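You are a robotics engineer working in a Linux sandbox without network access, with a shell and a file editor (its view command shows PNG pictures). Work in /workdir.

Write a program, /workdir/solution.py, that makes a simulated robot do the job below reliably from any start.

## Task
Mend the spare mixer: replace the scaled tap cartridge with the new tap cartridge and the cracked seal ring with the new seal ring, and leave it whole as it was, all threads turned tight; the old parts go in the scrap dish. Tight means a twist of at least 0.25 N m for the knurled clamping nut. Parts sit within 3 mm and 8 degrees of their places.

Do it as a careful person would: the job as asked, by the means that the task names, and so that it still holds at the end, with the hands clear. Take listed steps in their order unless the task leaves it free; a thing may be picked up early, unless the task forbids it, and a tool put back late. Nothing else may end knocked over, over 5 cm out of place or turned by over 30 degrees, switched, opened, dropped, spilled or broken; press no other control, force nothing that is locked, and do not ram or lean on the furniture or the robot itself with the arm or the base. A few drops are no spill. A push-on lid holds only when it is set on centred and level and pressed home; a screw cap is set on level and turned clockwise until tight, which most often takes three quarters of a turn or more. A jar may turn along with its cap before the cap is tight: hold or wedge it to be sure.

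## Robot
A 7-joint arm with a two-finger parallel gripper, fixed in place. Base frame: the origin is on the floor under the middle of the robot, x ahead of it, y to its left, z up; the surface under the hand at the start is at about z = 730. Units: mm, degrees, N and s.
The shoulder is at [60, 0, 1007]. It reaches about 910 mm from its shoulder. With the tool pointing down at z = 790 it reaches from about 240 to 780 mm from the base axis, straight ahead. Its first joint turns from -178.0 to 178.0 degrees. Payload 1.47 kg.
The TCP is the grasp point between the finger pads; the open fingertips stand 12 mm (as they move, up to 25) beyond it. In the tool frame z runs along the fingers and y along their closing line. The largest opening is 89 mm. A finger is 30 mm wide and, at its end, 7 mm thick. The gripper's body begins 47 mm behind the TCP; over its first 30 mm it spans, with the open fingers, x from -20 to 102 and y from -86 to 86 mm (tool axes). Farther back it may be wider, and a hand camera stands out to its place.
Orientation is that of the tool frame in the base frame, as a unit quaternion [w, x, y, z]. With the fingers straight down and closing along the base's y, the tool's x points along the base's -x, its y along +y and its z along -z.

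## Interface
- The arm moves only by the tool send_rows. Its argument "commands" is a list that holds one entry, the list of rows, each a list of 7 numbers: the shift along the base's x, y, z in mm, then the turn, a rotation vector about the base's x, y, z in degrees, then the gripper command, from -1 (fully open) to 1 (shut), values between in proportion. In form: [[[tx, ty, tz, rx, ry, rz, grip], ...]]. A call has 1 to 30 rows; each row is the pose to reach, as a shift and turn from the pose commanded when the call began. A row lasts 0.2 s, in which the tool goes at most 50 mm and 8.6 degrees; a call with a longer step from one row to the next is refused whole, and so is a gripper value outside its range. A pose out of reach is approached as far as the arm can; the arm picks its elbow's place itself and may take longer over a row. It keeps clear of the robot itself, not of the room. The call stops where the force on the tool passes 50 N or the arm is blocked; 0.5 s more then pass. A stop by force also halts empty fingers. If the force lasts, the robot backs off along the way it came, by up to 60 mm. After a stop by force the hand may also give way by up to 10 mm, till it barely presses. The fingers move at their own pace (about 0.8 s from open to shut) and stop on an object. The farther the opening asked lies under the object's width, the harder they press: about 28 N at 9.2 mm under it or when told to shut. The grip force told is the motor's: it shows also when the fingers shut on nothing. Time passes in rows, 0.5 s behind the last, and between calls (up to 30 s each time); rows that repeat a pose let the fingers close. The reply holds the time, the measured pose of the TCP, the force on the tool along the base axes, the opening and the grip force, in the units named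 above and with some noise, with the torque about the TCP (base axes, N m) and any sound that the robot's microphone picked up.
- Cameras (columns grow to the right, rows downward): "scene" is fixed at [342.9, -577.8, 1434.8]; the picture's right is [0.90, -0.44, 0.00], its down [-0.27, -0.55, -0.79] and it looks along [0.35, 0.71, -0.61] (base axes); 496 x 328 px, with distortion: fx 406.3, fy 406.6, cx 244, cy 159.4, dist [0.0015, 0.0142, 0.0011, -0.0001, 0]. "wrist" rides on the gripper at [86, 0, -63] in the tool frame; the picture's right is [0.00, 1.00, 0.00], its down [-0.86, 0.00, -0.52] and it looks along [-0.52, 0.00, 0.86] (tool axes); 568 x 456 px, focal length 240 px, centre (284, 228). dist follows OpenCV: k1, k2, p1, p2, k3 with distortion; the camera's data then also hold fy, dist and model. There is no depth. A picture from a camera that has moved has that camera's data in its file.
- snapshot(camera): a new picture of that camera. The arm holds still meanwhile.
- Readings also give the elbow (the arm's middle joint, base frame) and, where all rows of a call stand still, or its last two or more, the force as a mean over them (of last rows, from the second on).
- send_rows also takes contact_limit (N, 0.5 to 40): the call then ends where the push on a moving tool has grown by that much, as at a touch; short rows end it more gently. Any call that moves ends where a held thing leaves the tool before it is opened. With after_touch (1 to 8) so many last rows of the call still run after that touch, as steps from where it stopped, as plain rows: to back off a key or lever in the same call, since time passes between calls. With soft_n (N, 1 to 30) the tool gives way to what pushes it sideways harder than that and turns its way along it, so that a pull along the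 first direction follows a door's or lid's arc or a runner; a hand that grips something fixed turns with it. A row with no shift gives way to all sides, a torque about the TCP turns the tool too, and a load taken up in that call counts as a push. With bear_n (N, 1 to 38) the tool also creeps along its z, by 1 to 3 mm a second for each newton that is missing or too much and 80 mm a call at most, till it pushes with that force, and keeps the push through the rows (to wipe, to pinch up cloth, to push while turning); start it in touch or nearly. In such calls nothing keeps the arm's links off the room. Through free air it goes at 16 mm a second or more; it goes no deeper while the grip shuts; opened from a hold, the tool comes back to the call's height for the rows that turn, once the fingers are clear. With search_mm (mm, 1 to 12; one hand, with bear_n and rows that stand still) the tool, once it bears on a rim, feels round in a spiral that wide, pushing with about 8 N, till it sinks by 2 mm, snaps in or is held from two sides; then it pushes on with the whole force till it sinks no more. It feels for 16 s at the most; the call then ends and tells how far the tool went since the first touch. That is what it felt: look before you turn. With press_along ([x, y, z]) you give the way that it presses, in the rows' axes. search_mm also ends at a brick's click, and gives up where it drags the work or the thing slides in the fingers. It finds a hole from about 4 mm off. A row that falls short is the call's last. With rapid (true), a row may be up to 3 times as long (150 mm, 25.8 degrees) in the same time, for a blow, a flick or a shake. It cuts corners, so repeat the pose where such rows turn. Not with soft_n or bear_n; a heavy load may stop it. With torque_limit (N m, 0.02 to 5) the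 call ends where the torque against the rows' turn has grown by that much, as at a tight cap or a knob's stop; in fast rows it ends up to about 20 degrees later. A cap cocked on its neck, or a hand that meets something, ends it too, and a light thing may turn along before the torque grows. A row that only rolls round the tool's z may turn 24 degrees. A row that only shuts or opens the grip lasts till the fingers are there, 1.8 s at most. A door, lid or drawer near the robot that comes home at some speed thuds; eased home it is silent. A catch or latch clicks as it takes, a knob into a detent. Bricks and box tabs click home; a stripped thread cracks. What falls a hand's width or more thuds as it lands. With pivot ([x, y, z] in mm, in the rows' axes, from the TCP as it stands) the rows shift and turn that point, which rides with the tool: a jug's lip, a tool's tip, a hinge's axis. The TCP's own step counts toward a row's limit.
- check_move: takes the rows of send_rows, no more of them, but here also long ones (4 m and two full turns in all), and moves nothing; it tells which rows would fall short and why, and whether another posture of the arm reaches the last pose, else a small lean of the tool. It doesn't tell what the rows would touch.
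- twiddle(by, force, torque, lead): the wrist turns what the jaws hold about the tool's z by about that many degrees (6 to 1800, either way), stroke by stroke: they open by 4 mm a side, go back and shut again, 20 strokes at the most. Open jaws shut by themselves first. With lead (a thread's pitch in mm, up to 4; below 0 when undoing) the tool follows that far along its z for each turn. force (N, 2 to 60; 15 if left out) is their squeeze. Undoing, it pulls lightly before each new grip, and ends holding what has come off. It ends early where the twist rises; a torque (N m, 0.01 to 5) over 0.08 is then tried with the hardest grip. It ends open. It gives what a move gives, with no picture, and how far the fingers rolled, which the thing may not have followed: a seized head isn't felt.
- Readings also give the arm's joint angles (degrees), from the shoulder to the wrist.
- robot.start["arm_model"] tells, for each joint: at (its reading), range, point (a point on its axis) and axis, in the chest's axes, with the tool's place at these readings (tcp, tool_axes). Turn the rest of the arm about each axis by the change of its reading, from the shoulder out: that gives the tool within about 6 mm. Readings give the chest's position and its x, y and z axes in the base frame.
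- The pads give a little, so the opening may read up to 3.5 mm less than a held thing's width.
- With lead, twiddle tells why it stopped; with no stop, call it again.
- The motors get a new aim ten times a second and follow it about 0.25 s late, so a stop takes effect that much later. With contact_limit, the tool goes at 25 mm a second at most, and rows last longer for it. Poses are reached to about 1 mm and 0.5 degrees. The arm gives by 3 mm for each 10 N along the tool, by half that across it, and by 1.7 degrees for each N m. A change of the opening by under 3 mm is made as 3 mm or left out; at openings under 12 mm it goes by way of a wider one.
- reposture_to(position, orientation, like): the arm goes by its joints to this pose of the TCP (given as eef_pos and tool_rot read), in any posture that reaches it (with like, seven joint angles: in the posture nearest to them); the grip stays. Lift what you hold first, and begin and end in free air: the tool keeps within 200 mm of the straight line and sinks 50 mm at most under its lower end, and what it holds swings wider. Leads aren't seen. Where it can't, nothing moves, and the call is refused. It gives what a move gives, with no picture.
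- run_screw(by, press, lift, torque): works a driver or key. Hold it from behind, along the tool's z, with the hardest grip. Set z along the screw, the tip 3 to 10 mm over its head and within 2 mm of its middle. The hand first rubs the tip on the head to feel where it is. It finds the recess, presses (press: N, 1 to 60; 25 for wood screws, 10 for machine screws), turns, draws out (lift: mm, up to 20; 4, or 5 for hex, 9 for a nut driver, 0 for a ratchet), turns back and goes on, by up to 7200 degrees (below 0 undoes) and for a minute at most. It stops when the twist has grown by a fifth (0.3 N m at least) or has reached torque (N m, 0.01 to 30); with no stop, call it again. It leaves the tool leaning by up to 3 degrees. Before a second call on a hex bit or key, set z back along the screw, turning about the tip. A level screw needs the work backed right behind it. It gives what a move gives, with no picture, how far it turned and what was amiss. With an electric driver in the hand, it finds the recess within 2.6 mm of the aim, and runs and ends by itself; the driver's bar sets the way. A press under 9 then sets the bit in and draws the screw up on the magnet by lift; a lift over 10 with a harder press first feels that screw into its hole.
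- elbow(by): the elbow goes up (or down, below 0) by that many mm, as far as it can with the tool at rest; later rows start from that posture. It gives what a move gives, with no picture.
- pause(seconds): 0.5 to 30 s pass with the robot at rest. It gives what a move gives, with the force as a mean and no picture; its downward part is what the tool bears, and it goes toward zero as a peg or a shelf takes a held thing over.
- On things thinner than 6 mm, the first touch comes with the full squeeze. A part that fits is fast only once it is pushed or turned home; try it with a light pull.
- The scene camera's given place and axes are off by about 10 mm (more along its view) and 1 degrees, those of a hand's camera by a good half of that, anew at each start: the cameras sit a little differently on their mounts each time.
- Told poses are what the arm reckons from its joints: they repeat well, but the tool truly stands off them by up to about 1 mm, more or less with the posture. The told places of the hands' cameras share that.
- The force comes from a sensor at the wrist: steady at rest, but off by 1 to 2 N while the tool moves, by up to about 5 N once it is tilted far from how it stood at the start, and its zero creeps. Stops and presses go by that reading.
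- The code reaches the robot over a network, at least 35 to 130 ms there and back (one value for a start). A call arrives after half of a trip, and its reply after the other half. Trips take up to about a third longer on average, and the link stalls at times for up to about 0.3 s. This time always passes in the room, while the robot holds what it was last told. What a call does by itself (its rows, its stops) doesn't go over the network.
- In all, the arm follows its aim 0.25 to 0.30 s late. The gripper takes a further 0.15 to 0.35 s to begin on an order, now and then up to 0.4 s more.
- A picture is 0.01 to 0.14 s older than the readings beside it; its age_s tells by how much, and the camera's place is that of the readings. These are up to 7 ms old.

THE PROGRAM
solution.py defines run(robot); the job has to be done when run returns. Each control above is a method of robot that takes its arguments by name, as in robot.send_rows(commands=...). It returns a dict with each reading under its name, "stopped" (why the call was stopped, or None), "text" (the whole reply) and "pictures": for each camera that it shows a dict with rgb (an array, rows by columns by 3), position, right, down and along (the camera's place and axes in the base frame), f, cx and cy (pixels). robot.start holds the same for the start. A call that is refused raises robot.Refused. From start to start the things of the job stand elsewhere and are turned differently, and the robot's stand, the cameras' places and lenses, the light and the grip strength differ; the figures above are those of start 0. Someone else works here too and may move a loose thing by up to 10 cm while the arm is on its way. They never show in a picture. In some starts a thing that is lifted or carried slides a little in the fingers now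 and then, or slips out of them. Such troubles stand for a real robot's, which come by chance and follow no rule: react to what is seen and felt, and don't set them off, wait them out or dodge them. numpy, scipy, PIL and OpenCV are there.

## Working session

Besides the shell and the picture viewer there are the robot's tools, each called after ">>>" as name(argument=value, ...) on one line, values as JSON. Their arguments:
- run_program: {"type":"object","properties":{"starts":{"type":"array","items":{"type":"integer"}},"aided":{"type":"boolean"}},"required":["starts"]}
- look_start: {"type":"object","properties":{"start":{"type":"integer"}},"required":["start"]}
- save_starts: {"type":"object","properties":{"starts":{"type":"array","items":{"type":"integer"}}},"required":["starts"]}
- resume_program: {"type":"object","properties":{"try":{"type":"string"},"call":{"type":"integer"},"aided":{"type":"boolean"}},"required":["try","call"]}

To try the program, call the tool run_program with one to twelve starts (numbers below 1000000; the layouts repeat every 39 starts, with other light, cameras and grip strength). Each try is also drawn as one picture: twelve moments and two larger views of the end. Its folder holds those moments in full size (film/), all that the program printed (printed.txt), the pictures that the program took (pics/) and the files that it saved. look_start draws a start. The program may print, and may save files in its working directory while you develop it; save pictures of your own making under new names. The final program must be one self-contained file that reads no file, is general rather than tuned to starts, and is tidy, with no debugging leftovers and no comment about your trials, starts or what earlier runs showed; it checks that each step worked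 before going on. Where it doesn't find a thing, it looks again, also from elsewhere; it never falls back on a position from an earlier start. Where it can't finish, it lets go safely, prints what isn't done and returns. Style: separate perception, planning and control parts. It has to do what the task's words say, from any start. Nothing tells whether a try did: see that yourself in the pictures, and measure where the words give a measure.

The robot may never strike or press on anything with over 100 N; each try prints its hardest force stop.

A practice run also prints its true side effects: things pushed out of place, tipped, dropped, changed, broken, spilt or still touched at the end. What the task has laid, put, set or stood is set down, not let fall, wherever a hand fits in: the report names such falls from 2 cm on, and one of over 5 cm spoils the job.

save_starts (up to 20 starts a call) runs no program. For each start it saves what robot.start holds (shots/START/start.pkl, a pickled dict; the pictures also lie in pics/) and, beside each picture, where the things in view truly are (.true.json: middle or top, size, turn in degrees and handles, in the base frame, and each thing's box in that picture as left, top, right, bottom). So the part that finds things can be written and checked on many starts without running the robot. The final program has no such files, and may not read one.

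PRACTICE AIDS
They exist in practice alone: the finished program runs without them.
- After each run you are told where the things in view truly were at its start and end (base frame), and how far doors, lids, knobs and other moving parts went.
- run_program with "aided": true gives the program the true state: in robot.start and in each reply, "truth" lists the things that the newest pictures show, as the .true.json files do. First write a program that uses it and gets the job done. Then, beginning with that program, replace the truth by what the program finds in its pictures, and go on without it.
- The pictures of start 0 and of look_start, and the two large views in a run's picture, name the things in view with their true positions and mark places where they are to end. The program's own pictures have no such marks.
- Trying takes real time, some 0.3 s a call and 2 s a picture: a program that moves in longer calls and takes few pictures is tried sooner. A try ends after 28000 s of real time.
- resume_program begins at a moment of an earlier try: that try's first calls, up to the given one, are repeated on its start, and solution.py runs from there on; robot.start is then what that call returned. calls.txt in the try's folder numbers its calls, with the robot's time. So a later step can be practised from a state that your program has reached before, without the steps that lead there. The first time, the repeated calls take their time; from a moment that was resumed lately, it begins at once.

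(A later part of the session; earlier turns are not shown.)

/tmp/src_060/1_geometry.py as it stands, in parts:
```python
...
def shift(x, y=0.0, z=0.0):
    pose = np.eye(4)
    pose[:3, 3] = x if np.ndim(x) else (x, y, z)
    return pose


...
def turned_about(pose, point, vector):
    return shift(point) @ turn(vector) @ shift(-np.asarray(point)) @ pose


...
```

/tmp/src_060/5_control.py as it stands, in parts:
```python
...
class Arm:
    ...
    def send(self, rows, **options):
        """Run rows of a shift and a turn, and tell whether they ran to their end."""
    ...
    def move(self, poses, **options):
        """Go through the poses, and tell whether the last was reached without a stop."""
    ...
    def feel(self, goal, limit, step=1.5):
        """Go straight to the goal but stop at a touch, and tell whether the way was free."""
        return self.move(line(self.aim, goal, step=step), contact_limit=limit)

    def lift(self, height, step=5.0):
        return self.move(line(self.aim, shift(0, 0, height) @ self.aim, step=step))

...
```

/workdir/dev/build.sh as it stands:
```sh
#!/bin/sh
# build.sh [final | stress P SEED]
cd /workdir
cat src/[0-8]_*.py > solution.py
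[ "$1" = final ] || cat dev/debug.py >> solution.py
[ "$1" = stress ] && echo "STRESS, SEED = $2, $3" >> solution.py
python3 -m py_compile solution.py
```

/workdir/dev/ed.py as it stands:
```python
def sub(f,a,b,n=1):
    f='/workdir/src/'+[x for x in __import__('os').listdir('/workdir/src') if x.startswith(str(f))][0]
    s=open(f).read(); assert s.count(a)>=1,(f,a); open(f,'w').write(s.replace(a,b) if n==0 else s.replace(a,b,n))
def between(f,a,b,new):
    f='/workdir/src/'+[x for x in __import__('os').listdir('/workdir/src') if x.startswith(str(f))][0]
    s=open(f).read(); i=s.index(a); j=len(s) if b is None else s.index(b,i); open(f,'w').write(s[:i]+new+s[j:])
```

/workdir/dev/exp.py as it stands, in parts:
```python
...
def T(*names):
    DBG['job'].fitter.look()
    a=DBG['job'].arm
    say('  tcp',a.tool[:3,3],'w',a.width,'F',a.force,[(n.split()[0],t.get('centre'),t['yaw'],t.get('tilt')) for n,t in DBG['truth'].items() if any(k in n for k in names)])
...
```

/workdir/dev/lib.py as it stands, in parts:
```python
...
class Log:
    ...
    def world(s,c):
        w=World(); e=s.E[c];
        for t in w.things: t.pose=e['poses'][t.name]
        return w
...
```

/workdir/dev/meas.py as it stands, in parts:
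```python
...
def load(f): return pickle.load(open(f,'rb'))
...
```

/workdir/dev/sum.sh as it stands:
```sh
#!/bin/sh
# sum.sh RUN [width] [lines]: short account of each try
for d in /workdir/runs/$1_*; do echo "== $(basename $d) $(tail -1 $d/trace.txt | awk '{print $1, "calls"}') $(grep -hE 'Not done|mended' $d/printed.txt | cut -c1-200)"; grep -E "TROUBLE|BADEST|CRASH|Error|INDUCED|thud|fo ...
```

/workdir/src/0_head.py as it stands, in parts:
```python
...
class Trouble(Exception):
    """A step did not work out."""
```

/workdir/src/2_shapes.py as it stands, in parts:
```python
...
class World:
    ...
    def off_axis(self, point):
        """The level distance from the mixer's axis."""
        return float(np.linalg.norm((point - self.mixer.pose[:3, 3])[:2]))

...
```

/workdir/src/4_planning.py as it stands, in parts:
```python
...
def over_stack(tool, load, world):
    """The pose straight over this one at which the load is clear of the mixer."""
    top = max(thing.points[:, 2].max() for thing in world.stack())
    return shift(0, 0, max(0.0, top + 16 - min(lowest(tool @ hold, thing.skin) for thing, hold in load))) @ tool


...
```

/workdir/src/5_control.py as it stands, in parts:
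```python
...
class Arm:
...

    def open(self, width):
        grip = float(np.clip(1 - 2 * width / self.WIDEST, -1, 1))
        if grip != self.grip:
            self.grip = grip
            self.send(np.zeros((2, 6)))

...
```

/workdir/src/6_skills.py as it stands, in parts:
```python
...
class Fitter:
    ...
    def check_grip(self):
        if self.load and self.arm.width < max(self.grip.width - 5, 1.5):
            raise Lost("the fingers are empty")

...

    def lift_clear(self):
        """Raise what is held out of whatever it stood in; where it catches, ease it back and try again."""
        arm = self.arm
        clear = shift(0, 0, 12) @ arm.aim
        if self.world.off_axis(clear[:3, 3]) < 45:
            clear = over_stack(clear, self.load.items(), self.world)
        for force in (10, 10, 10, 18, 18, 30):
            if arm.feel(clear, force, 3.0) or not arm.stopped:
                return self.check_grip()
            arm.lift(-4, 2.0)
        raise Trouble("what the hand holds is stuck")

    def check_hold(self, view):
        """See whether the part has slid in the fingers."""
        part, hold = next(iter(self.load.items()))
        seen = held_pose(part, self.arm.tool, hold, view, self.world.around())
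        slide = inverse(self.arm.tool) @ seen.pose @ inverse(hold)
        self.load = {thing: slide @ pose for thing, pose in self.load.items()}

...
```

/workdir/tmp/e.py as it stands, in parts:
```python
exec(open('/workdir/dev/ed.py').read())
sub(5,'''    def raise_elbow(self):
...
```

>>> run_program(starts=[86,88,95,96,97,98,99,100,101,102,103,104], aided=true)

```text
start 86: the program ran to its end; ended at 720 s after 295 calls; force stops 0; side effects: none; picture: runs/065_start86/film.png
truly, at the start (base frame, mm): new tap cartridge middle [746.0, 312.0, 764.0], turned -19.0 degrees; new seal ring middle [412.0, 171.0, 734.0], turned 35.0 degrees; dome cover middle [615.0, 108.0, 854.0], turned -90.0 degrees; tap handle middle [615.0, 69.0, 889.0], turned -90.0 degrees; scrap dish top [549.0, -189.0, 734.0], turned -65.0 degrees
truly, at the end (base frame, mm): dome cover middle [615.0, 108.0, 854.0], turned -89.0 degrees; tap handle middle [615.0, 69.0, 889.0], turned -90.0 degrees; scaled tap cartridge middle [544.0, -174.0, 768.0], turned -96.0 degrees; cracked seal ring middle [545.0, -175.0, 738.0], turned -90.0 degrees; scrap dish top [549.0, -188.0, 734.0], turned -65.0 degrees; tap leaflet middle [820.0, 4.0, 863.0], turned -101.0 degrees; scrap dish middle [549.0, -188.0, 744.0], turned -65.0 degrees
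The mixer is mended.

start 88: the program ran to its end; ended at 745 s after 302 calls; force stops 0; side effects: none; picture: runs/065_start88/film.png
truly, at the start (base frame, mm): new tap cartridge middle [807.0, 90.0, 764.0], turned -32.0 degrees; new seal ring middle [754.0, 205.0, 734.0], turned 171.0 degrees; dome cover middle [715.0, 108.0, 854.0], turned -90.0 degrees; tap handle middle [715.0, 69.0, 889.0], turned -90.0 degrees; scrap dish top [679.0, -132.0, 734.0], turned -88.0 degrees
truly, at the end (base frame, mm): dome cover middle [715.0, 108.0, 854.0], turned -88.0 degrees; tap handle middle [716.0, 69.0, 889.0], turned -89.0 degrees; scaled tap cartridge middle [682.0, -145.0, 768.0], turned 121.0 degrees; cracked seal ring middle [682.0, -144.0, 738.0], turned 121.0 degrees; scrap dish top [679.0, -132.0, 734.0], turned -88.0 degrees; tap leaflet middle [971.0, 60.0, 863.0], turned -88.0 degrees; scrap dish middle [679.0, -132.0, 744.0], turned -88.0 degrees
The mixer is mended.

start 95: the program ran to its end; ended at 787 s after 302 calls; force stops 0; side effects: none; picture: runs/065_start95/film.png
truly, at the start (base frame, mm): new tap cartridge middle [602.0, 104.0, 764.0], turned 37.0 degrees; new seal ring middle [413.0, -3.0, 734.0], turned 76.0 degrees; dome cover middle [615.0, -42.0, 854.0], turned -90.0 degrees; tap handle middle [615.0, -81.0, 889.0], turned -90.0 degrees; scrap dish top [481.0, -257.0, 734.0], turned -110.0 degrees
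truly, at the end (base frame, mm): dome cover middle [615.0, -42.0, 854.0], turned -88.0 degrees; tap handle middle [614.0, -81.0, 889.0], turned -91.0 degrees; scaled tap cartridge middle [481.0, -255.0, 768.0], turned -110.0 degrees; cracked seal ring middle [482.0, -255.0, 738.0], turned -109.0 degrees; scrap dish top [481.0, -257.0, 734.0], turned -110.0 degrees; tap leaflet middle [803.0, -26.0, 863.0], turned -96.0 degrees; scrap dish middle [481.0, -257.0, 744.0], turned -110.0 degrees
The mixer is mended.

start 96: the program ran to its end; ended at 676 s after 276 calls; force stops 0; side effects: none; picture: runs/065_start96/film.png
truly, at the start (base frame, mm): new tap cartridge middle [606.0, 197.0, 764.0], turned 48.0 degrees; new seal ring middle [543.0, -41.0, 734.0], turned 9.0 degrees; dome cover middle [615.0, 8.0, 854.0], turned -90.0 degrees; tap handle middle [615.0, -31.0, 889.0], turned -90.0 degrees; scrap dish top [532.0, -202.0, 734.0], turned -63.0 degrees
truly, at the end (base frame, mm): dome cover middle [615.0, 8.0, 854.0], turned -89.0 degrees; tap handle middle [615.0, -31.0, 889.0], turned -90.0 degrees; scaled tap cartridge middle [542.0, -215.0, 768.0], turned 149.0 degrees; cracked seal ring middle [542.0, -215.0, 738.0], turned 150.0 degrees; scrap dish top [534.0, -203.0, 734.0], turned -63.0 degrees; tap leaflet middle [851.0, -120.0, 863.0], turned -98.0 degrees; scrap dish middle [534.0, -203.0, 744.0], turned -63.0 degrees
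The mixer is mended.

start 97: the program ran to its end; ended at 736 s after 306 calls; force stops 0; side effects: none; picture: runs/065_start97/film.png
truly, at the start (base frame, mm): new tap cartridge middle [673.0, 102.0, 764.0], turned 74.0 degrees; new seal ring middle [552.0, 19.0, 734.0], turned 45.0 degrees; dome cover middle [715.0, 8.0, 854.0], turned -90.0 degrees; tap handle middle [715.0, -31.0, 889.0], turned -90.0 degrees; scrap dish top [733.0, -305.0, 734.0], turned -108.0 degrees
truly, at the end (base frame, mm): dome cover middle [715.0, 8.0, 854.0], turned -89.0 degrees; tap handle middle [715.0, -31.0, 889.0], turned -90.0 degrees; scaled tap cartridge middle [724.0, -254.0, 768.0], turned -140.0 degrees; cracked seal ring middle [729.0, -319.0, 738.0], turned 134.0 degrees; scrap dish top [734.0, -305.0, 734.0], turned -108.0 degrees; tap leaflet middle [908.0, 45.0, 863.0], turned -75.0 degrees; scrap dish middle [734.0, -305.0, 744.0], turned -108.0 degrees
The mixer is mended.

start 98: the program ran to its end; ended at 688 s after 280 calls; force stops 0; side effects: none; picture: runs/065_start98/film.png
truly, at the start (base frame, mm): new tap cartridge middle [586.0, -10.0, 764.0], turned 7.0 degrees; new seal ring middle [679.0, 194.0, 734.0], turned -10.0 degrees; dome cover middle [615.0, 108.0, 854.0], turned -90.0 degrees; tap handle middle [615.0, 69.0, 889.0], turned -90.0 degrees; scrap dish top [513.0, -185.0, 734.0], turned -65.0 degrees
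truly, at the end (base frame, mm): dome cover middle [615.0, 108.0, 854.0], turned -88.0 degrees; tap handle middle [615.0, 69.0, 889.0], turned -89.0 degrees; scaled tap cartridge middle [509.0, -172.0, 768.0], turned -95.0 degrees; cracked seal ring middle [509.0, -173.0, 738.0], turned -87.0 degrees; scrap dish top [513.0, -186.0, 734.0], turned -65.0 degrees; tap leaflet middle [870.0, 84.0, 863.0], turned -90.0 degrees; scrap dish middle [513.0, -186.0, 744.0], turned -65.0 degrees
The mixer is mended.

start 99: the program ran to its end; ended at 666 s after 268 calls; force stops 0; side effects: none; picture: runs/065_start99/film.png
truly, at the start (base frame, mm): new tap cartridge middle [678.0, 256.0, 764.0], turned -91.0 degrees; new seal ring middle [588.0, 128.0, 734.0], turned -146.0 degrees; dome cover middle [665.0, 107.0, 854.0], turned -90.0 degrees; tap handle middle [665.0, 68.0, 889.0], turned -90.0 degrees; scrap dish top [566.0, -169.0, 734.0], turned -119.0 degrees; scrap dish middle [566.0, -169.0, 744.0], turned -119.0 degrees
truly, at the end (base frame, mm): dome cover middle [665.0, 107.0, 854.0], turned -89.0 degrees; tap handle middle [666.0, 69.0, 889.0], turned -88.0 degrees; scaled tap cartridge middle [557.0, -182.0, 768.0], turned -149.0 degrees; cracked seal ring middle [557.0, -182.0, 738.0], turned -150.0 degrees; scrap dish top [566.0, -169.0, 734.0], turned -119.0 degrees; tap leaflet middle [874.0, 11.0, 863.0], turned -97.0 degrees; scrap dish middle [566.0, -169.0, 744.0], turned -119.0 degrees
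The mixer is mended.

start 100: the program ran to its end; ended at 710 s after 290 calls; force stops 0; side effects: none; picture: runs/065_start100/film.png
truly, at the start (base frame, mm): new tap cartridge middle [565.0, -42.0, 764.0], turned 8.0 degrees; new seal ring middle [684.0, -108.0, 734.0], turned 150.0 degrees; dome cover middle [715.0, 58.0, 854.0], turned -90.0 degrees; tap handle middle [715.0, 19.0, 889.0], turned -90.0 degrees; scrap dish top [696.0, -257.0, 734.0], turned -91.0 degrees
truly, at the end (base frame, mm): dome cover middle [715.0, 58.0, 854.0], turned -88.0 degrees; tap handle middle [715.0, 19.0, 889.0], turned -90.0 degrees; scaled tap cartridge middle [694.0, -278.0, 768.0], turned 151.0 degrees; cracked seal ring middle [694.0, -278.0, 738.0], turned 145.0 degrees; scrap dish top [696.0, -257.0, 734.0], turned -91.0 degrees; tap leaflet middle [961.0, 40.0, 863.0], turned -84.0 degrees; scrap dish middle [696.0, -257.0, 744.0], turned -91.0 degrees
The mixer is mended.

start 101: the program ran to its end; ended at 674 s after 259 calls; force stops 0; side effects: none; picture: runs/065_start101/film.png
truly, at the start (base frame, mm): new tap cartridge middle [616.0, 309.0, 764.0], turned 61.0 degrees; new seal ring middle [469.0, 280.0, 734.0], turned -79.0 degrees; dome cover middle [615.0, 158.0, 854.0], turned -90.0 degrees; tap handle middle [615.0, 119.0, 889.0], turned -90.0 degrees; scrap dish top [552.0, -47.0, 734.0], turned -73.0 degrees; scrap dish middle [552.0, -47.0, 744.0], turned -73.0 degrees
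truly, at the end (base frame, mm): dome cover middle [615.0, 158.0, 854.0], turned -91.0 degrees; tap handle middle [616.0, 119.0, 889.0], turned -89.0 degrees; scaled tap cartridge middle [557.0, -61.0, 768.0], turned 138.0 degrees; cracked seal ring middle [557.0, -60.0, 738.0], turned 139.0 degrees; scrap dish top [552.0, -47.0, 734.0], turned -73.0 degrees; tap leaflet middle [840.0, 170.0, 863.0], turned -90.0 degrees; scrap dish middle [552.0, -47.0, 744.0], turned -73.0 degrees
The mixer is mended.

start 102: the program ran to its end; ended at 680 s after 280 calls; force stops 0; side effects: none; picture: runs/065_start102/film.png
truly, at the start (base frame, mm): new tap cartridge middle [459.0, 102.0, 764.0], turned 127.0 degrees; new seal ring middle [555.0, 231.0, 734.0], turned 136.0 degrees; dome cover middle [615.0, 8.0, 854.0], turned -90.0 degrees; tap handle middle [615.0, -31.0, 889.0], turned -90.0 degrees; scrap dish top [616.0, -257.0, 734.0], turned -78.0 degrees
truly, at the end (base frame, mm): dome cover middle [615.0, 8.0, 854.0], turned -92.0 degrees; tap handle middle [615.0, -31.0, 889.0], turned -90.0 degrees; scaled tap cartridge middle [619.0, -269.0, 768.0], turned -79.0 degrees; cracked seal ring middle [619.0, -270.0, 738.0], turned -76.0 degrees; scrap dish top [616.0, -257.0, 734.0], turned -78.0 degrees; tap leaflet middle [804.0, 76.0, 863.0], turned -100.0 degrees; scrap dish middle [616.0, -257.0, 744.0], turned -78.0 degrees
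The mixer is mended.

start 103: the program ran to its end; ended at 724 s after 284 calls; force stops 0; side effects: none; picture: runs/065_start103/film.png
truly, at the start (base frame, mm): new tap cartridge middle [716.0, 85.0, 764.0], turned -133.0 degrees; new seal ring middle [608.0, 111.0, 734.0], turned -93.0 degrees; dome cover middle [615.0, -43.0, 854.0], turned -90.0 degrees; tap handle middle [615.0, -82.0, 889.0], turned -90.0 degrees; scrap dish top [489.0, -302.0, 734.0], turned -100.0 degrees; scrap dish middle [489.0, -302.0, 744.0], turned -100.0 degrees
truly, at the end (base frame, mm): dome cover middle [615.0, -42.0, 854.0], turned -92.0 degrees; tap handle middle [614.0, -81.0, 889.0], turned -91.0 degrees; scaled tap cartridge middle [486.0, -314.0, 768.0], turned -130.0 degrees; cracked seal ring middle [486.0, -315.0, 738.0], turned -130.0 degrees; scrap dish top [489.0, -301.0, 734.0], turned -100.0 degrees; tap leaflet middle [875.0, -67.0, 863.0], turned -88.0 degrees; scrap dish middle [489.0, -301.0, 744.0], turned -100.0 degrees
The mixer is mended.

start 104: the program ran to its end; ended at 684 s after 278 calls; force stops 0; side effects: none; picture: runs/065_start104/film.png
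truly, at the start (base frame, mm): new tap cartridge middle [607.0, 270.0, 764.0], turned 46.0 degrees; new seal ring middle [752.0, 168.0, 734.0], turned 146.0 degrees; dome cover middle [615.0, 8.0, 854.0], turned -90.0 degrees; tap handle middle [615.0, -31.0, 889.0], turned -90.0 degrees; scrap dish top [617.0, -253.0, 734.0], turned -130.0 degrees
truly, at the end (base frame, mm): dome cover middle [615.0, 8.0, 854.0], turned -92.0 degrees; tap handle middle [616.0, -31.0, 889.0], turned -88.0 degrees; scaled tap cartridge middle [607.0, -264.0, 768.0], turned -70.0 degrees; cracked seal ring middle [608.0, -263.0, 738.0], turned -70.0 degrees; scrap dish top [617.0, -253.0, 734.0], turned -130.0 degrees; tap leaflet middle [854.0, -111.0, 863.0], turned -95.0 degrees; scrap dish middle [617.0, -253.0, 744.0], turned -130.0 degrees
The mixer is mended.
```

```bash
cd /workdir; dev/sum.sh 065 150 9
```

```text
== 065_start100 290 calls The mixer is mended.
 14 locate scrap dish [8, 10, 12, 14] 0.28 [ 676.8 -227.5 743.8] yaw 2 tilt 0 | err [-19.2 29.5 0. ] truth yaw -91 tilt 0 BADEST 0.9s
 105 * send_rows {'contact_limit': 10} [715.3 57.7 900.3] F [-0.4 -0.5 -1.4] w 8.8 j 3 4 6 stopped in row 4: touch
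 107 * send_rows {'contact_limit': 10} [715.2 57.9 899.2] F [-0.8 -0.2 -0.8] w 8.8 j 3 4 6 stopped in row 5: touch
 109 * send_rows {'contact_limit': 10} [715.1 57.9 901.1] F [-0.8 -0.2 -1.3] w 8.8 j 3 4 6 stopped in row 6: touch
 111 * send_rows {'contact_limit': 18} [715.3 57.6 898.8] F [-0.2 -0.2 -1.3] w 8.8 j 3 3 6 stopped in row 6: touch
 113 * send_rows {'contact_limit': 18} [715.1 57.7 899. ] F [-0.8 -0.6 -0.7] w 9.2 j 3 3 6 stopped in row 7: touch
 115 * send_rows {'contact_limit': 30} [714.7 57.6 899.2] F [ 1.4 -0.7 -2.6] w 9.2 j 3 3 6 stopped in row 10: touch
 116 TROUBLE Trouble what the hand holds is stuck at [714.7 58. 898.5] w 9.2
 118 hold kept 0.24 [ 695.7 -270.6 844.7] yaw 150 tilt 0 | err [1.7 4.4 3.7] truth yaw 150 tilt 4 BADEST
== 065_start101 259 calls The mixer is mended.
== 065_start102 280 calls The mixer is mended.
 110 * send_rows {'contact_limit': 10} [615.3 8.5 898.4] F [ 0. 0.3 -0.5] w 8.8 j -5 6 3 stopped in row 4: touch
 112 * send_rows {'contact_limit': 10} [615.3 8.5 898.3] F [ 0. 0.2 -0.5] w 8.8 j -5 6 3 stopped in row 5: touch
 114 * send_rows {'contact_limit': 10} [615.3 8.5 898.3] F [-0.2 0.3 -0.5] w 8.8 j -5 6 3 stopped in row 5: touch
 116 * send_rows {'contact_limit': 18} [615.3 8.5 898.4] F [ 0.1 0.2 -0.6] w 9.2 j -5 6 3 stopped in row 7: touch
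 118 * send_rows {'contact_limit': 18} [615.4 8.5 898.7] F [ 0.3 0.4 -0.5] w 9.2 j -5 6 3 stopped in row 7: touch
 120 * send_rows {'contact_limit': 30} [614.9 8.7 899.9] F [ 0.1 0.2 -1.3] w 9.2 j -5 6 3 stopped in row 9: touch
 121 TROUBLE Trouble what the hand holds is stuck at [615.2 8.6 898.2] w 9.2
 123 hold kept 0.21 [ 617.1 -269.2 844.2] yaw -79 tilt 0 | err [-1.9 -0.2 3.2] truth yaw -79 tilt 1 BADEST
== 065_start103 284 calls The mixer is mended.
 108 * send_rows {'contact_limit': 10} [615.2 -42.1 898.8] F [ 0.2 -0.3 0.1] w 9.3 j -20 17 0 stopped in row 3: touch
 110 * send_rows {'contact_limit': 10} [615.1 -41.8 898.4] F [ 0.7 -0.4 0. ] w 9.3 j -19 17 0 stopped in row 5: touch
 112 * send_rows {'contact_limit': 10} [615. -41.8 898.2] F [ 0.5 -0.4 0.2] w 9.3 j -19 17 0 stopped in row 4: touch
 114 * send_rows {'contact_limit': 18} [614.9 -41.7 898.2] F [ 0.6 -0.4 0. ] w 9.3 j -19 17 0 stopped in row 6: touch
 116 * send_rows {'contact_limit': 18} [614.9 -41.8 898.2] F [ 0.6 -0.3 0.1] w 9.3 j -19 17 0 stopped in row 6: touch
 118 * send_rows {'contact_limit': 30} [614.5 -41.4 898.9] F [ 2.1 -0.5 0.2] w 9.3 j -19 17 0 stopped in row 8: touch
 119 TROUBLE Trouble what the hand holds is stuck at [614.7 -41.7 898.3] w 9.3
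 169 keyed [-0.2 0.6 0. ]
== 065_start104 278 calls The mixer is mended.
 29 TROUBLE Lost the part slipped out of the fingers at [465.3 7.6 836.2] w 32.8
 114 * send_rows {'contact_limit': 10} [614.7 7.3 898.7] F [ 0.1 -0.3 0. ] w 8.8 j -22 25 8 stopped in row 4: touch
 116 * send_rows {'contact_limit': 10} [614.7 7.3 898.2] F [-0.1 -0.2 -0.1] w 8.8 j -21 25 8 stopped in row 5: touch
 118 * send_rows {'contact_limit': 10} [614.7 7.3 898.1] F [ 0. -0.2 0.2] w 8.8 j -21 25 8 stopped in row 5: touch
 120 * send_rows {'contact_limit': 18} [614.7 7.3 898.2] F [-0.3 -0.3 0.2] w 8.8 j -21 25 8 stopped in row 7: touch
 122 * send_rows {'contact_limit': 18} [614.7 7.3 898.2] F [-0.3 -0.1 0.4] w 9.2 j -21 24 8 stopped in row 6: touch
 124 * send_rows {'contact_limit': 30} [614.4 7.4 898.9] F [-0.5 0. -0.2] w 9.2 j -20 24 8 stopped in row 9: touch
 125 TROUBLE Trouble what the hand holds is stuck at [614.5 7.4 898.3] w 9.2
 127 hold kept 0.21 [ 606.9 -263.5 844.5] yaw -70 tilt 0 | err [-1.1 -0.5 6.5] truth yaw -70 tilt 3 BADEST
== 065_start86 295 calls The mixer is mended.
 112 * send_rows {'contact_limit': 10} [614.8 106.9 899.5] F [-0.2 0.6 -1.5] w 9.2 j 21 -11 8 stopped in row 4: touch
 114 * send_rows {'contact_limit': 10} [614.7 107. 898.5] F [-0.1 0.2 -0.7] w 9.2 j 20 -11 8 stopped in row 5: touch
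 116 * send_rows {'contact_limit': 10} [614.7 107.1 898.5] F [-0.2 0.4 -0.5] w 9.2 j 20 -11 8 stopped in row 5: touch
 118 * send_rows {'contact_limit': 18} [614.7 107.2 898.5] F [-0.1 0.4 -0.7] w 8.8 j 20 -11 8 stopped in row 6: touch
 120 * send_rows {'contact_limit': 18} [614.7 107.2 898.5] F [-0.1 0.3 -0.8] w 8.8 j 20 -11 8 stopped in row 7: touch
 122 * send_rows {'contact_limit': 30} [614.8 106.9 899. ] F [ 1. 0.2 -3.2] w 8.8 j 20 -10 8 stopped in row 9: touch
 123 TROUBLE Trouble what the hand holds is stuck at [614.9 107.1 898.4] w 8.8
 152 shift_aside new cartridge
== 065_start88 302 calls The mixer is mended.
 105 * send_rows {'contact_limit': 10} [714.8 107.4 899. ] F [-0.5 0. 0.1] w 9.3 j 7 3 10 stopped in row 4: touch
 107 * send_rows {'contact_limit': 10} [714.9 107.5 899.1] F [-0.2 -0.1 0.1] w 9.3 j 7 3 10 stopped in row 5: touch
 109 * send_rows {'contact_limit': 10} [715. 107.5 898.8] F [-0.4 -0.1 0.2] w 9.3 j 7 3 10 stopped in row 5: touch
 111 * send_rows {'contact_limit': 18} [714.9 107.5 898.7] F [-0.6 -0.3 0.2] w 9.3 j 7 3 10 stopped in row 8: touch
 113 * send_rows {'contact_limit': 18} [715.2 107.7 898.9] F [-0.7 -0.4 0. ] w 9.3 j 8 3 10 stopped in row 7: touch
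 151 shift_aside new cartridge
 159 shift_aside new cartridge
== 065_start95 302 calls The mixer is mended.
 99 * send_rows {'contact_limit': 10} [614.9 -43.4 906.9] F [-0.5 -0.2 -0.1] w 9.3 j -17 14 -0 stopped in row 6: touch
 101 * send_rows {'contact_limit': 10} [615.1 -43.3 902.6] F [-0.1 -0.2 -0.7] w 9.3 j -17 14 -0 stopped in row 4: touch
 103 * send_rows {'contact_limit': 10} [614.9 -43.3 899.9] F [ 0.2 -0.4 -0.5] w 9.3 j -17 14 -0 stopped in row 4: touch
 105 * send_rows {'contact_limit': 18} [615. -43.4 899.1] F [ 0.1 -0.1 -0.5] w 8.7 j -17 14 -0 stopped in row 6: touch
 107 * send_rows {'contact_limit': 18} [615. -43.3 899. ] F [ 0. -0.6 -0.4] w 9.3 j -17 14 -0 stopped in row 6: touch
 109 * send_rows {'contact_limit': 30} [614.8 -43.3 899.2] F [ 0.5 -0.2 -2. ] w 9.3 j -16 14 -0 stopped in row 9: touch
 110 TROUBLE Trouble what the hand holds is stuck at [614.8 -43.3 898.8] w 9.3
 249 TROUBLE Lost the part slipped out of the fingers at [490.1 107.6 892.1] w 0.0
 267 TROUBLE Lost the part slipped out of the fingers at [460. 93.8 862.8] w 28.1
== 065_start96 276 calls The mixer is mended.
 108 * send_rows {'contact_limit': 10} [615.8 7.4 899.1] F [ 0.7 0.1 -1.3] w 8.8 j -7 9 3 stopped in row 4: touch
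 110 * send_rows {'contact_limit': 10} [615.8 7.7 898.8] F [ 0.2 0.2 -0.2] w 8.8 j -7 9 3 stopped in row 5: touch
 112 * send_rows {'contact_limit': 10} [615.8 7.7 898.7] F [0.2 0.1 0.3] w 8.8 j -7 9 3 stopped in row 5: touch
 114 * send_rows {'contact_limit': 18} [615.8 7.7 898.7] F [-0.1 0. 0.2] w 8.8 j -7 8 3 stopped in row 7: touch
 116 * send_rows {'contact_limit': 18} [615.8 7.7 898.8] F [-0.1 0.2 0.1] w 9.1 j -7 8 3 stopped in row 7: touch
 118 * send_rows {'contact_limit': 30} [615.8 7.5 899. ] F [ 0.9 0.1 -2.5] w 9.1 j -7 8 3 stopped in row 9: touch
 119 TROUBLE Trouble what the hand holds is stuck at [615.9 7.4 898.4] w 9.1
 122 hold SLID [-0.6 0.1 7. ] 0.35 [ 541. -212.7 836.7] yaw 148 tilt 1 | err [ 1. 2.3 -3.3] truth yaw 148 tilt 2 BADEST
== 065_start97 306 calls The mixer is mended.
 106 * send_rows {'contact_limit': 10} [715.9 7.9 898.9] F [-0.7 0.2 -0.1] w 8.8 j 1 -0 0 stopped in row 4: touch
 134 shift_aside scaled cartridge
== 065_start98 280 calls The mixer is mended.
 98 * send_rows {'contact_limit': 10} [615. 107.3 899.8] F [ 0. 0.4 -0.5] w 8.8 j 0 12 14 stopped in row 4: touch
 100 * send_rows {'contact_limit': 10} [615.1 107.3 899.2] F [0.1 0.5 0.3] w 8.8 j 0 12 14 stopped in row 5: touch
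 102 * send_rows {'contact_limit': 10} [615.2 107.4 898.7] F [0.3 0.5 0.4] w 8.8 j 0 12 14 stopped in row 5: touch
 104 * send_rows {'contact_limit': 18} [615.2 107.4 898.7] F [-0.1 0.2 0.5] w 8.8 j 0 12 14 stopped in row 7: touch
 106 * send_rows {'contact_limit': 18} [615.2 107.4 898.7] F [0.1 0.4 0.5] w 8.8 j 1 12 14 stopped in row 7: touch
 108 * send_rows {'contact_limit': 30} [614.9 106.9 898.9] F [1.2 0.6 0.6] w 9.2 j 1 12 14 stopped in row 9: touch
 109 TROUBLE Trouble what the hand holds is stuck at [615. 107.2 898.4] w 9.2
 137 shift_aside new cartridge
== 065_start99 268 calls The mixer is mended.
 15 locate scrap dish [9, 11, 13, 15] 0.43 [ 570.4 -162.5 743.7] yaw 61 tilt 0 | err [4.4 6.5 0. ] truth yaw -119 tilt 0 BADEST 0.9s
 15 locate new cartridge [9, 11, 13, 15] 0.39/0.13 [679.8 253.4 764. ] yaw -8 tilt 0 | err [ 1.8 -2.6 -0. ] truth yaw -91 tilt 0 BADEST 3.2s
```

```bash
cd /workdir && cat > tmp/x3.py <<'E'
CAP=100
MODE='plain'
def exp(job,f,arm,world):
    side=np.array([1.0,0,0]); out=[]
    def rep(): out.append('%.1f:%.0f/%.0f'%(arm.tool[2,3]-z0,arm.force[2],arm.force[0]))
    z0=arm.tool[2,3]
    for i in range(14):
        arm.lift(2.5,2.5); rep()
    print(MODE,' '.join(out)); T('cracked','scaled')
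E
python3 dev/exp.py 060_start86 112 tmp/x3.py
```

```text
(no output)
```

>>> resume_program(try="060_start86", call=116, aided=true)

```text
start 86: the program ran to its end; ended at 270 s after 16 calls; force stops 0; side effects: old cartridge is still touched; picture: runs/066_start86/film.png
truly, at the start (base frame, mm): new tap cartridge middle [746.0, 312.0, 764.0], turned -19.0 degrees; new seal ring middle [412.0, 171.0, 734.0], turned 35.0 degrees; dome cover middle [615.0, 108.0, 854.0], turned -90.0 degrees; tap handle middle [615.0, 69.0, 889.0], turned -90.0 degrees; scrap dish top [549.0, -189.0, 734.0], turned -65.0 degrees
truly, at the end (base frame, mm): new tap cartridge middle [746.0, 312.0, 764.0], turned -19.0 degrees; new seal ring middle [412.0, 171.0, 734.0], turned 35.0 degrees; knurled clamping nut middle [615.0, 359.0, 742.0], turned 58.0 degrees; dome cover middle [540.0, 258.0, 750.0], turned -90.0 degrees; tap handle middle [431.0, 38.0, 743.0], turned -150.0 degrees; scaled tap cartridge middle [615.0, 108.0, 887.0], turned -90.0 degrees; cracked seal ring middle [619.0, 108.0, 883.0], turned -90.0 degrees; scrap dish top [549.0, -189.0, 734.0], turned -65.0 degrees; tap leaflet middle [820.0, 4.0, 863.0], turned -101.0 degrees; scrap dish middle [549.0, -189.0, 744.0], turned -65.0 degrees
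plain 1.4:-4/2 1.9:-6/3 2.3:-11/5 2.4:-15/7 2.5:-19/9 2.6:-21/10 2.8:-26/12 3.7:-28/13 5.5:-27/12 7.0:-28/13 9.5:-31/12 12.4:-29/12 33.3:-2/-0 35.2:-1/-0
```

```bash
cd /workdir && cat > tmp/x3.py <<'E'
CAP=100
MODE='twist'
def exp(job,f,arm,world):
    out=[]; A=arm.aim; z0=arm.tool[2,3]
    def rep(): out.append('%.1f:%.0f/%.0f'%(arm.tool[2,3]-z0,arm.force[2],arm.force[0]))
    for i in range(1,15):
        z=2.0*i
        if MODE=='twist': P=[turned_about(shift(0,0,z)@A,A[:3,3],(0,0,a)) for a in (6,6,-6,-6,0)]
        if MODE=='side': P=[shift(0,a,z)@A for a in (2,2,-2,-2,0)]
        if MODE=='along': P=[shift(a,0,z)@A for a in (2.5,2.5,-2.5,-2.5,0)]
        if MODE=='away': P=[shift(-2.5,0,z)@A]
        if MODE=='toward': P=[shift(2.5,0,z)@A]
        arm.move(P); rep()
    print(MODE,' '.join(out)); T('cracked','scaled')
E
python3 dev/exp.py 060_start86 112 tmp/x3.py
```

```text
(no output)
```

>>> resume_program(try="060_start86", call=116, aided=true)

```text
start 86: the program ran to its end; ended at 281 s after 16 calls; force stops 0; side effects: old cartridge is still touched; picture: runs/067_start86/film.png
truly, at the start (base frame, mm): new tap cartridge middle [746.0, 312.0, 764.0], turned -19.0 degrees; new seal ring middle [412.0, 171.0, 734.0], turned 35.0 degrees; dome cover middle [615.0, 108.0, 854.0], turned -90.0 degrees; tap handle middle [615.0, 69.0, 889.0], turned -90.0 degrees; scrap dish top [549.0, -189.0, 734.0], turned -65.0 degrees
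truly, at the end (base frame, mm): new tap cartridge middle [746.0, 312.0, 764.0], turned -19.0 degrees; new seal ring middle [412.0, 171.0, 734.0], turned 35.0 degrees; knurled clamping nut middle [615.0, 359.0, 742.0], turned 58.0 degrees; dome cover middle [540.0, 258.0, 750.0], turned -90.0 degrees; tap handle middle [431.0, 38.0, 743.0], turned -150.0 degrees; scaled tap cartridge middle [614.0, 108.0, 884.0], turned -90.0 degrees; cracked seal ring middle [617.0, 109.0, 880.0], turned -86.0 degrees; scrap dish top [549.0, -189.0, 734.0], turned -65.0 degrees; tap leaflet middle [820.0, 4.0, 863.0], turned -101.0 degrees; scrap dish middle [549.0, -189.0, 744.0], turned -65.0 degrees
twist 1.8:-3/0 2.9:-6/0 6.5:-2/-0 8.4:-2/-1 10.1:-1/-0 12.3:-1/0 13.9:-1/0 15.7:-2/0 18.1:-2/0 19.8:-2/0 22.0:-2/-0 23.8:-1/-0 26.3:-1/-0 27.7:-1/0
```

```bash
cd /workdir && sed -i "s/^MODE='twist'/MODE='side'/" solution.py
```

```text
(no output)
```

>>> resume_program(try="060_start86", call=116, aided=true)

```text
start 86: the program ran to its end; ended at 281 s after 16 calls; force stops 0; side effects: old cartridge is still touched; picture: runs/068_start86/film.png
truly, at the start (base frame, mm): new tap cartridge middle [746.0, 312.0, 764.0], turned -19.0 degrees; new seal ring middle [412.0, 171.0, 734.0], turned 35.0 degrees; dome cover middle [615.0, 108.0, 854.0], turned -90.0 degrees; tap handle middle [615.0, 69.0, 889.0], turned -90.0 degrees; scrap dish top [549.0, -189.0, 734.0], turned -65.0 degrees
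truly, at the end (base frame, mm): new tap cartridge middle [746.0, 312.0, 764.0], turned -19.0 degrees; new seal ring middle [412.0, 171.0, 734.0], turned 35.0 degrees; knurled clamping nut middle [615.0, 359.0, 742.0], turned 58.0 degrees; dome cover middle [540.0, 258.0, 750.0], turned -90.0 degrees; tap handle middle [431.0, 38.0, 743.0], turned -150.0 degrees; scaled tap cartridge middle [614.0, 108.0, 884.0], turned -90.0 degrees; cracked seal ring middle [618.0, 108.0, 880.0], turned -89.0 degrees; scrap dish top [549.0, -189.0, 734.0], turned -65.0 degrees; tap leaflet middle [820.0, 4.0, 863.0], turned -101.0 degrees; scrap dish middle [549.0, -189.0, 744.0], turned -65.0 degrees
side 1.5:-3/0 1.8:-8/2 2.0:-11/2 2.3:-15/2 14.4:-1/-4 13.3:-1/-1 14.3:-1/0 16.1:-2/0 17.8:-1/0 20.1:-2/0 22.4:-1/0 24.3:-1/-0 26.2:-1/-0 28.7:-1/0
```

```bash
cd /workdir && sed -i "s/^MODE='side'/MODE='along'/" solution.py
```

```text
(no output)
```

>>> resume_program(try="060_start86", call=116, aided=true)

```text
start 86: the program ran to its end; ended at 281 s after 16 calls; force stops 0; side effects: old cartridge is still touched; picture: runs/069_start86/film.png
truly, at the start (base frame, mm): new tap cartridge middle [746.0, 312.0, 764.0], turned -19.0 degrees; new seal ring middle [412.0, 171.0, 734.0], turned 35.0 degrees; dome cover middle [615.0, 108.0, 854.0], turned -90.0 degrees; tap handle middle [615.0, 69.0, 889.0], turned -90.0 degrees; scrap dish top [549.0, -189.0, 734.0], turned -65.0 degrees
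truly, at the end (base frame, mm): new tap cartridge middle [746.0, 312.0, 764.0], turned -19.0 degrees; new seal ring middle [412.0, 171.0, 734.0], turned 35.0 degrees; knurled clamping nut middle [615.0, 359.0, 742.0], turned 58.0 degrees; dome cover middle [540.0, 258.0, 750.0], turned -90.0 degrees; tap handle middle [431.0, 38.0, 743.0], turned -150.0 degrees; scaled tap cartridge middle [614.0, 108.0, 884.0], turned -90.0 degrees; cracked seal ring middle [618.0, 108.0, 880.0], turned -90.0 degrees; scrap dish top [549.0, -189.0, 734.0], turned -65.0 degrees; tap leaflet middle [820.0, 4.0, 863.0], turned -101.0 degrees; scrap dish middle [549.0, -189.0, 744.0], turned -65.0 degrees
along 1.3:-3/1 1.5:-8/2 1.8:-13/2 2.4:-16/3 5.3:-14/2 7.1:-15/2 19.5:1/-5 16.7:-1/2 18.8:-1/2 19.9:-2/2 22.0:-1/2 23.8:-0/0 26.0:-1/-0 28.4:-1/0
```

```bash
cd /workdir && cat > tmp/e1.py <<'E'
exec(open('/workdir/dev/ed.py').read())
between(6, '    def lift_clear(self):', '    def check_hold', '''    def lift_clear(self):
        """Raise what is held out of whatever it stood in, and work it loose where it catches."""
        arm = self.arm
        clear = shift(0, 0, 12) @ arm.aim
        if self.world.off_axis(clear[:3, 3]) < 45:
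            clear = over_stack(clear, self.load.items(), self.world)
        for _ in range(5):
            if arm.feel(clear, 8, 3.0) or not arm.stopped:
                self.check_grip()
                return
            arm.wriggle(10)
        raise Trouble("what the hand holds is stuck")

''')
sub(5, '''    def open(self, width):''', '''    def wriggle(self, height):
        """Go up while twisting to and fro."""
        self.send([(0, 0, rise, 0, 0, twist) for rise in np.linspace(0.2, 1, 5) * height
                   for twist in (6, 6, 0, -6, -6, 0)], contact_limit=25)

    def open(self, width):''')
E
python3 tmp/e1.py; sed -i 's/contact_limit.: (18|30)|contact_limit.: 10.\*touch/contact_limit.: 25.*touch/' dev/sum.sh; dev/build.sh stress 0.08 7
```

```text
(no output)
```

>>> run_program(starts=[105,106,107,108,109,110,111,112,113,114], aided=true)

```text
start 105: the program ran to its end; ended at 720 s after 297 calls; force stops 0; side effects: none; picture: runs/070_start105/film.png
truly, at the start (base frame, mm): new tap cartridge middle [686.0, -3.0, 764.0], turned -124.0 degrees; new seal ring middle [481.0, 153.0, 734.0], turned -21.0 degrees; dome cover middle [615.0, 58.0, 854.0], turned -90.0 degrees; tap handle middle [615.0, 19.0, 889.0], turned -90.0 degrees; scrap dish top [503.0, -219.0, 734.0], turned -94.0 degrees
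truly, at the end (base frame, mm): dome cover middle [615.0, 58.0, 854.0], turned -90.0 degrees; tap handle middle [616.0, 19.0, 889.0], turned -88.0 degrees; scaled tap cartridge middle [504.0, -204.0, 768.0], turned -92.0 degrees; cracked seal ring middle [504.0, -205.0, 738.0], turned -91.0 degrees; scrap dish top [503.0, -219.0, 734.0], turned -94.0 degrees; tap leaflet middle [851.0, 104.0, 863.0], turned -92.0 degrees; scrap dish middle [503.0, -219.0, 744.0], turned -94.0 degrees
The mixer is mended.

start 106: the program ran to its end; ended at 684 s after 282 calls; force stops 0; side effects: old cartridge was dropped, not set down; picture: runs/070_start106/film.png
truly, at the start (base frame, mm): new tap cartridge middle [694.0, 270.0, 764.0], turned 38.0 degrees; new seal ring middle [636.0, 6.0, 734.0], turned 111.0 degrees; dome cover middle [715.0, 58.0, 854.0], turned -90.0 degrees; tap handle middle [715.0, 19.0, 889.0], turned -90.0 degrees; scrap dish top [700.0, -193.0, 734.0], turned -127.0 degrees
truly, at the end (base frame, mm): dome cover middle [715.0, 58.0, 854.0], turned -90.0 degrees; tap handle middle [715.0, 19.0, 889.0], turned -90.0 degrees; scaled tap cartridge middle [693.0, -203.0, 768.0], turned 169.0 degrees; cracked seal ring middle [692.0, -202.0, 738.0], turned 169.0 degrees; scrap dish top [700.0, -193.0, 734.0], turned -127.0 degrees; tap leaflet middle [943.0, 14.0, 863.0], turned -82.0 degrees; scrap dish middle [700.0, -193.0, 744.0], turned -127.0 degrees
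The mixer is mended.

start 107: the program ran to its end; ended at 665 s after 266 calls; force stops 0; side effects: none; picture: runs/070_start107/film.png
truly, at the start (base frame, mm): new tap cartridge middle [586.0, -108.0, 764.0], turned -120.0 degrees; new seal ring middle [465.0, 53.0, 734.0], turned 176.0 degrees; dome cover middle [665.0, 8.0, 854.0], turned -90.0 degrees; tap handle middle [665.0, -31.0, 889.0], turned -90.0 degrees; scrap dish top [655.0, -251.0, 734.0], turned -126.0 degrees
truly, at the end (base frame, mm): dome cover middle [665.0, 8.0, 854.0], turned -180.0 degrees; tap handle middle [664.0, -31.0, 889.0], turned -92.0 degrees; scaled tap cartridge middle [651.0, -265.0, 768.0], turned 144.0 degrees; cracked seal ring middle [650.0, -264.0, 738.0], turned 148.0 degrees; scrap dish top [660.0, -254.0, 734.0], turned -126.0 degrees; tap leaflet middle [923.0, -61.0, 863.0], turned -89.0 degrees; scrap dish middle [660.0, -254.0, 744.0], turned -126.0 degrees
The mixer is mended.

start 108: the program ran to its end; ended at 753 s after 303 calls; force stops 0; side effects: none; picture: runs/070_start108/film.png
truly, at the start (base frame, mm): new tap cartridge middle [427.0, 128.0, 764.0], turned 115.0 degrees; new seal ring middle [706.0, -88.0, 734.0], turned -137.0 degrees; dome cover middle [615.0, -92.0, 854.0], turned -90.0 degrees; tap handle middle [615.0, -131.0, 889.0], turned -90.0 degrees; scrap dish top [618.0, -270.0, 734.0], turned -113.0 degrees
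truly, at the end (base frame, mm): dome cover middle [615.0, -92.0, 854.0], turned -96.0 degrees; tap handle middle [614.0, -131.0, 889.0], turned -91.0 degrees; scaled tap cartridge middle [601.0, -308.0, 768.0], turned 158.0 degrees; cracked seal ring middle [601.0, -309.0, 738.0], turned 160.0 degrees; scrap dish top [618.0, -270.0, 734.0], turned -113.0 degrees; scrap dish middle [618.0, -270.0, 744.0], turned -113.0 degrees; tap leaflet middle [869.0, -116.0, 863.0], turned -91.0 degrees
The mixer is mended.

start 109: the program ran to its end; ended at 785 s after 300 calls; force stops 0; side effects: none; picture: runs/070_start109/film.png
truly, at the start (base frame, mm): new tap cartridge middle [596.0, 93.0, 764.0], turned 15.0 degrees; new seal ring middle [652.0, 314.0, 734.0], turned -121.0 degrees; dome cover middle [665.0, 108.0, 854.0], turned -90.0 degrees; tap handle middle [665.0, 69.0, 889.0], turned -90.0 degrees; scrap dish top [630.0, -161.0, 734.0], turned -86.0 degrees
truly, at the end (base frame, mm): dome cover middle [665.0, 108.0, 854.0], turned -90.0 degrees; tap handle middle [665.0, 69.0, 889.0], turned -90.0 degrees; scaled tap cartridge middle [629.0, -175.0, 768.0], turned -120.0 degrees; cracked seal ring middle [630.0, -176.0, 738.0], turned -121.0 degrees; scrap dish top [631.0, -161.0, 734.0], turned -86.0 degrees; tap leaflet middle [848.0, 114.0, 863.0], turned -97.0 degrees; scrap dish middle [631.0, -161.0, 744.0], turned -86.0 degrees
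The mixer is mended.

start 110: the program ran to its end; ended at 893 s after 366 calls; force stops 0; side effects: none; picture: runs/070_start110/film.png
truly, at the start (base frame, mm): new tap cartridge middle [721.0, 53.0, 764.0], turned -54.0 degrees; new seal ring middle [756.0, 127.0, 734.0], turned -33.0 degrees; dome cover middle [665.0, 108.0, 854.0], turned -90.0 degrees; tap handle middle [665.0, 69.0, 889.0], turned -90.0 degrees; scrap dish top [634.0, -247.0, 734.0], turned -119.0 degrees
truly, at the end (base frame, mm): dome cover middle [665.0, 108.0, 854.0], turned -89.0 degrees; tap handle middle [665.0, 69.0, 889.0], turned -89.0 degrees; scaled tap cartridge middle [641.0, -235.0, 768.0], turned -59.0 degrees; cracked seal ring middle [640.0, -235.0, 738.0], turned -60.0 degrees; scrap dish top [634.0, -247.0, 734.0], turned -119.0 degrees; tap leaflet middle [909.0, 72.0, 863.0], turned -90.0 degrees; scrap dish middle [634.0, -247.0, 744.0], turned -119.0 degrees
The mixer is mended.

start 111: the program ran to its end; ended at 791 s after 321 calls; force stops 0; side effects: none; picture: runs/070_start111/film.png
truly, at the start (base frame, mm): new tap cartridge middle [719.0, 298.0, 764.0], turned 69.0 degrees; new seal ring middle [676.0, 204.0, 734.0], turned -155.0 degrees; dome cover middle [665.0, 58.0, 854.0], turned -90.0 degrees; tap handle middle [665.0, 19.0, 889.0], turned -90.0 degrees; scrap dish top [595.0, -177.0, 734.0], turned -98.0 degrees
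truly, at the end (base frame, mm): dome cover middle [665.0, 58.0, 854.0], turned -89.0 degrees; tap handle middle [666.0, 19.0, 889.0], turned -89.0 degrees; scaled tap cartridge middle [594.0, -193.0, 768.0], turned -158.0 degrees; cracked seal ring middle [594.0, -193.0, 738.0], turned -161.0 degrees; scrap dish top [595.0, -177.0, 734.0], turned -98.0 degrees; tap leaflet middle [839.0, -83.0, 863.0], turned -92.0 degrees; scrap dish middle [595.0, -177.0, 744.0], turned -98.0 degrees
The mixer is mended.

start 112: the program ran to its end; ended at 760 s after 292 calls; force stops 0; side effects: none; picture: runs/070_start112/film.png
truly, at the start (base frame, mm): new tap cartridge middle [743.0, 68.0, 764.0], turned 166.0 degrees; new seal ring middle [628.0, 282.0, 734.0], turned 148.0 degrees; dome cover middle [665.0, 108.0, 854.0], turned -90.0 degrees; tap handle middle [665.0, 69.0, 889.0], turned -90.0 degrees; scrap dish top [627.0, -106.0, 734.0], turned -114.0 degrees
truly, at the end (base frame, mm): dome cover middle [665.0, 108.0, 854.0], turned 179.0 degrees; tap handle middle [665.0, 69.0, 889.0], turned -90.0 degrees; scaled tap cartridge middle [622.0, -120.0, 768.0], turned -173.0 degrees; cracked seal ring middle [622.0, -121.0, 738.0], turned -179.0 degrees; scrap dish top [627.0, -106.0, 734.0], turned -114.0 degrees; tap leaflet middle [909.0, 165.0, 863.0], turned -88.0 degrees; scrap dish middle [627.0, -106.0, 744.0], turned -114.0 degrees
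The mixer is mended.

start 113: the program ran to its end; ended at 739 s after 292 calls; force stops 0; side effects: none; picture: runs/070_start113/film.png
truly, at the start (base frame, mm): new tap cartridge middle [613.0, 142.0, 764.0], turned -52.0 degrees; new seal ring middle [724.0, 33.0, 734.0], turned -30.0 degrees; dome cover middle [665.0, -42.0, 854.0], turned -90.0 degrees; tap handle middle [665.0, -81.0, 889.0], turned -90.0 degrees; scrap dish top [551.0, -245.0, 734.0], turned -85.0 degrees
truly, at the end (base frame, mm): dome cover middle [665.0, -42.0, 854.0], turned -88.0 degrees; tap handle middle [665.0, -81.0, 889.0], turned -90.0 degrees; scaled tap cartridge middle [553.0, -259.0, 768.0], turned 153.0 degrees; cracked seal ring middle [553.0, -259.0, 738.0], turned 150.0 degrees; scrap dish top [551.0, -245.0, 734.0], turned -85.0 degrees; tap leaflet middle [907.0, -130.0, 863.0], turned -88.0 degrees; scrap dish middle [551.0, -245.0, 744.0], turned -85.0 degrees
The mixer is mended.

start 114: the program ran to its end; ended at 720 s after 283 calls; force stops 0; side effects: none; picture: runs/070_start114/film.png
truly, at the start (base frame, mm): new tap cartridge middle [442.0, 133.0, 764.0], turned 80.0 degrees; new seal ring middle [463.0, -16.0, 734.0], turned -46.0 degrees; dome cover middle [615.0, 8.0, 854.0], turned -90.0 degrees; tap handle middle [615.0, -31.0, 889.0], turned -90.0 degrees; scrap dish top [705.0, -292.0, 734.0], turned -93.0 degrees
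truly, at the end (base frame, mm): dome cover middle [615.0, 8.0, 854.0], turned -90.0 degrees; tap handle middle [614.0, -31.0, 889.0], turned -91.0 degrees; scaled tap cartridge middle [704.0, -289.0, 768.0], turned 117.0 degrees; cracked seal ring middle [703.0, -290.0, 738.0], turned 110.0 degrees; scrap dish top [704.0, -291.0, 734.0], turned -94.0 degrees; tap leaflet middle [784.0, 28.0, 863.0], turned -97.0 degrees; scrap dish middle [704.0, -291.0, 744.0], turned -94.0 degrees
The mixer is mended.
```

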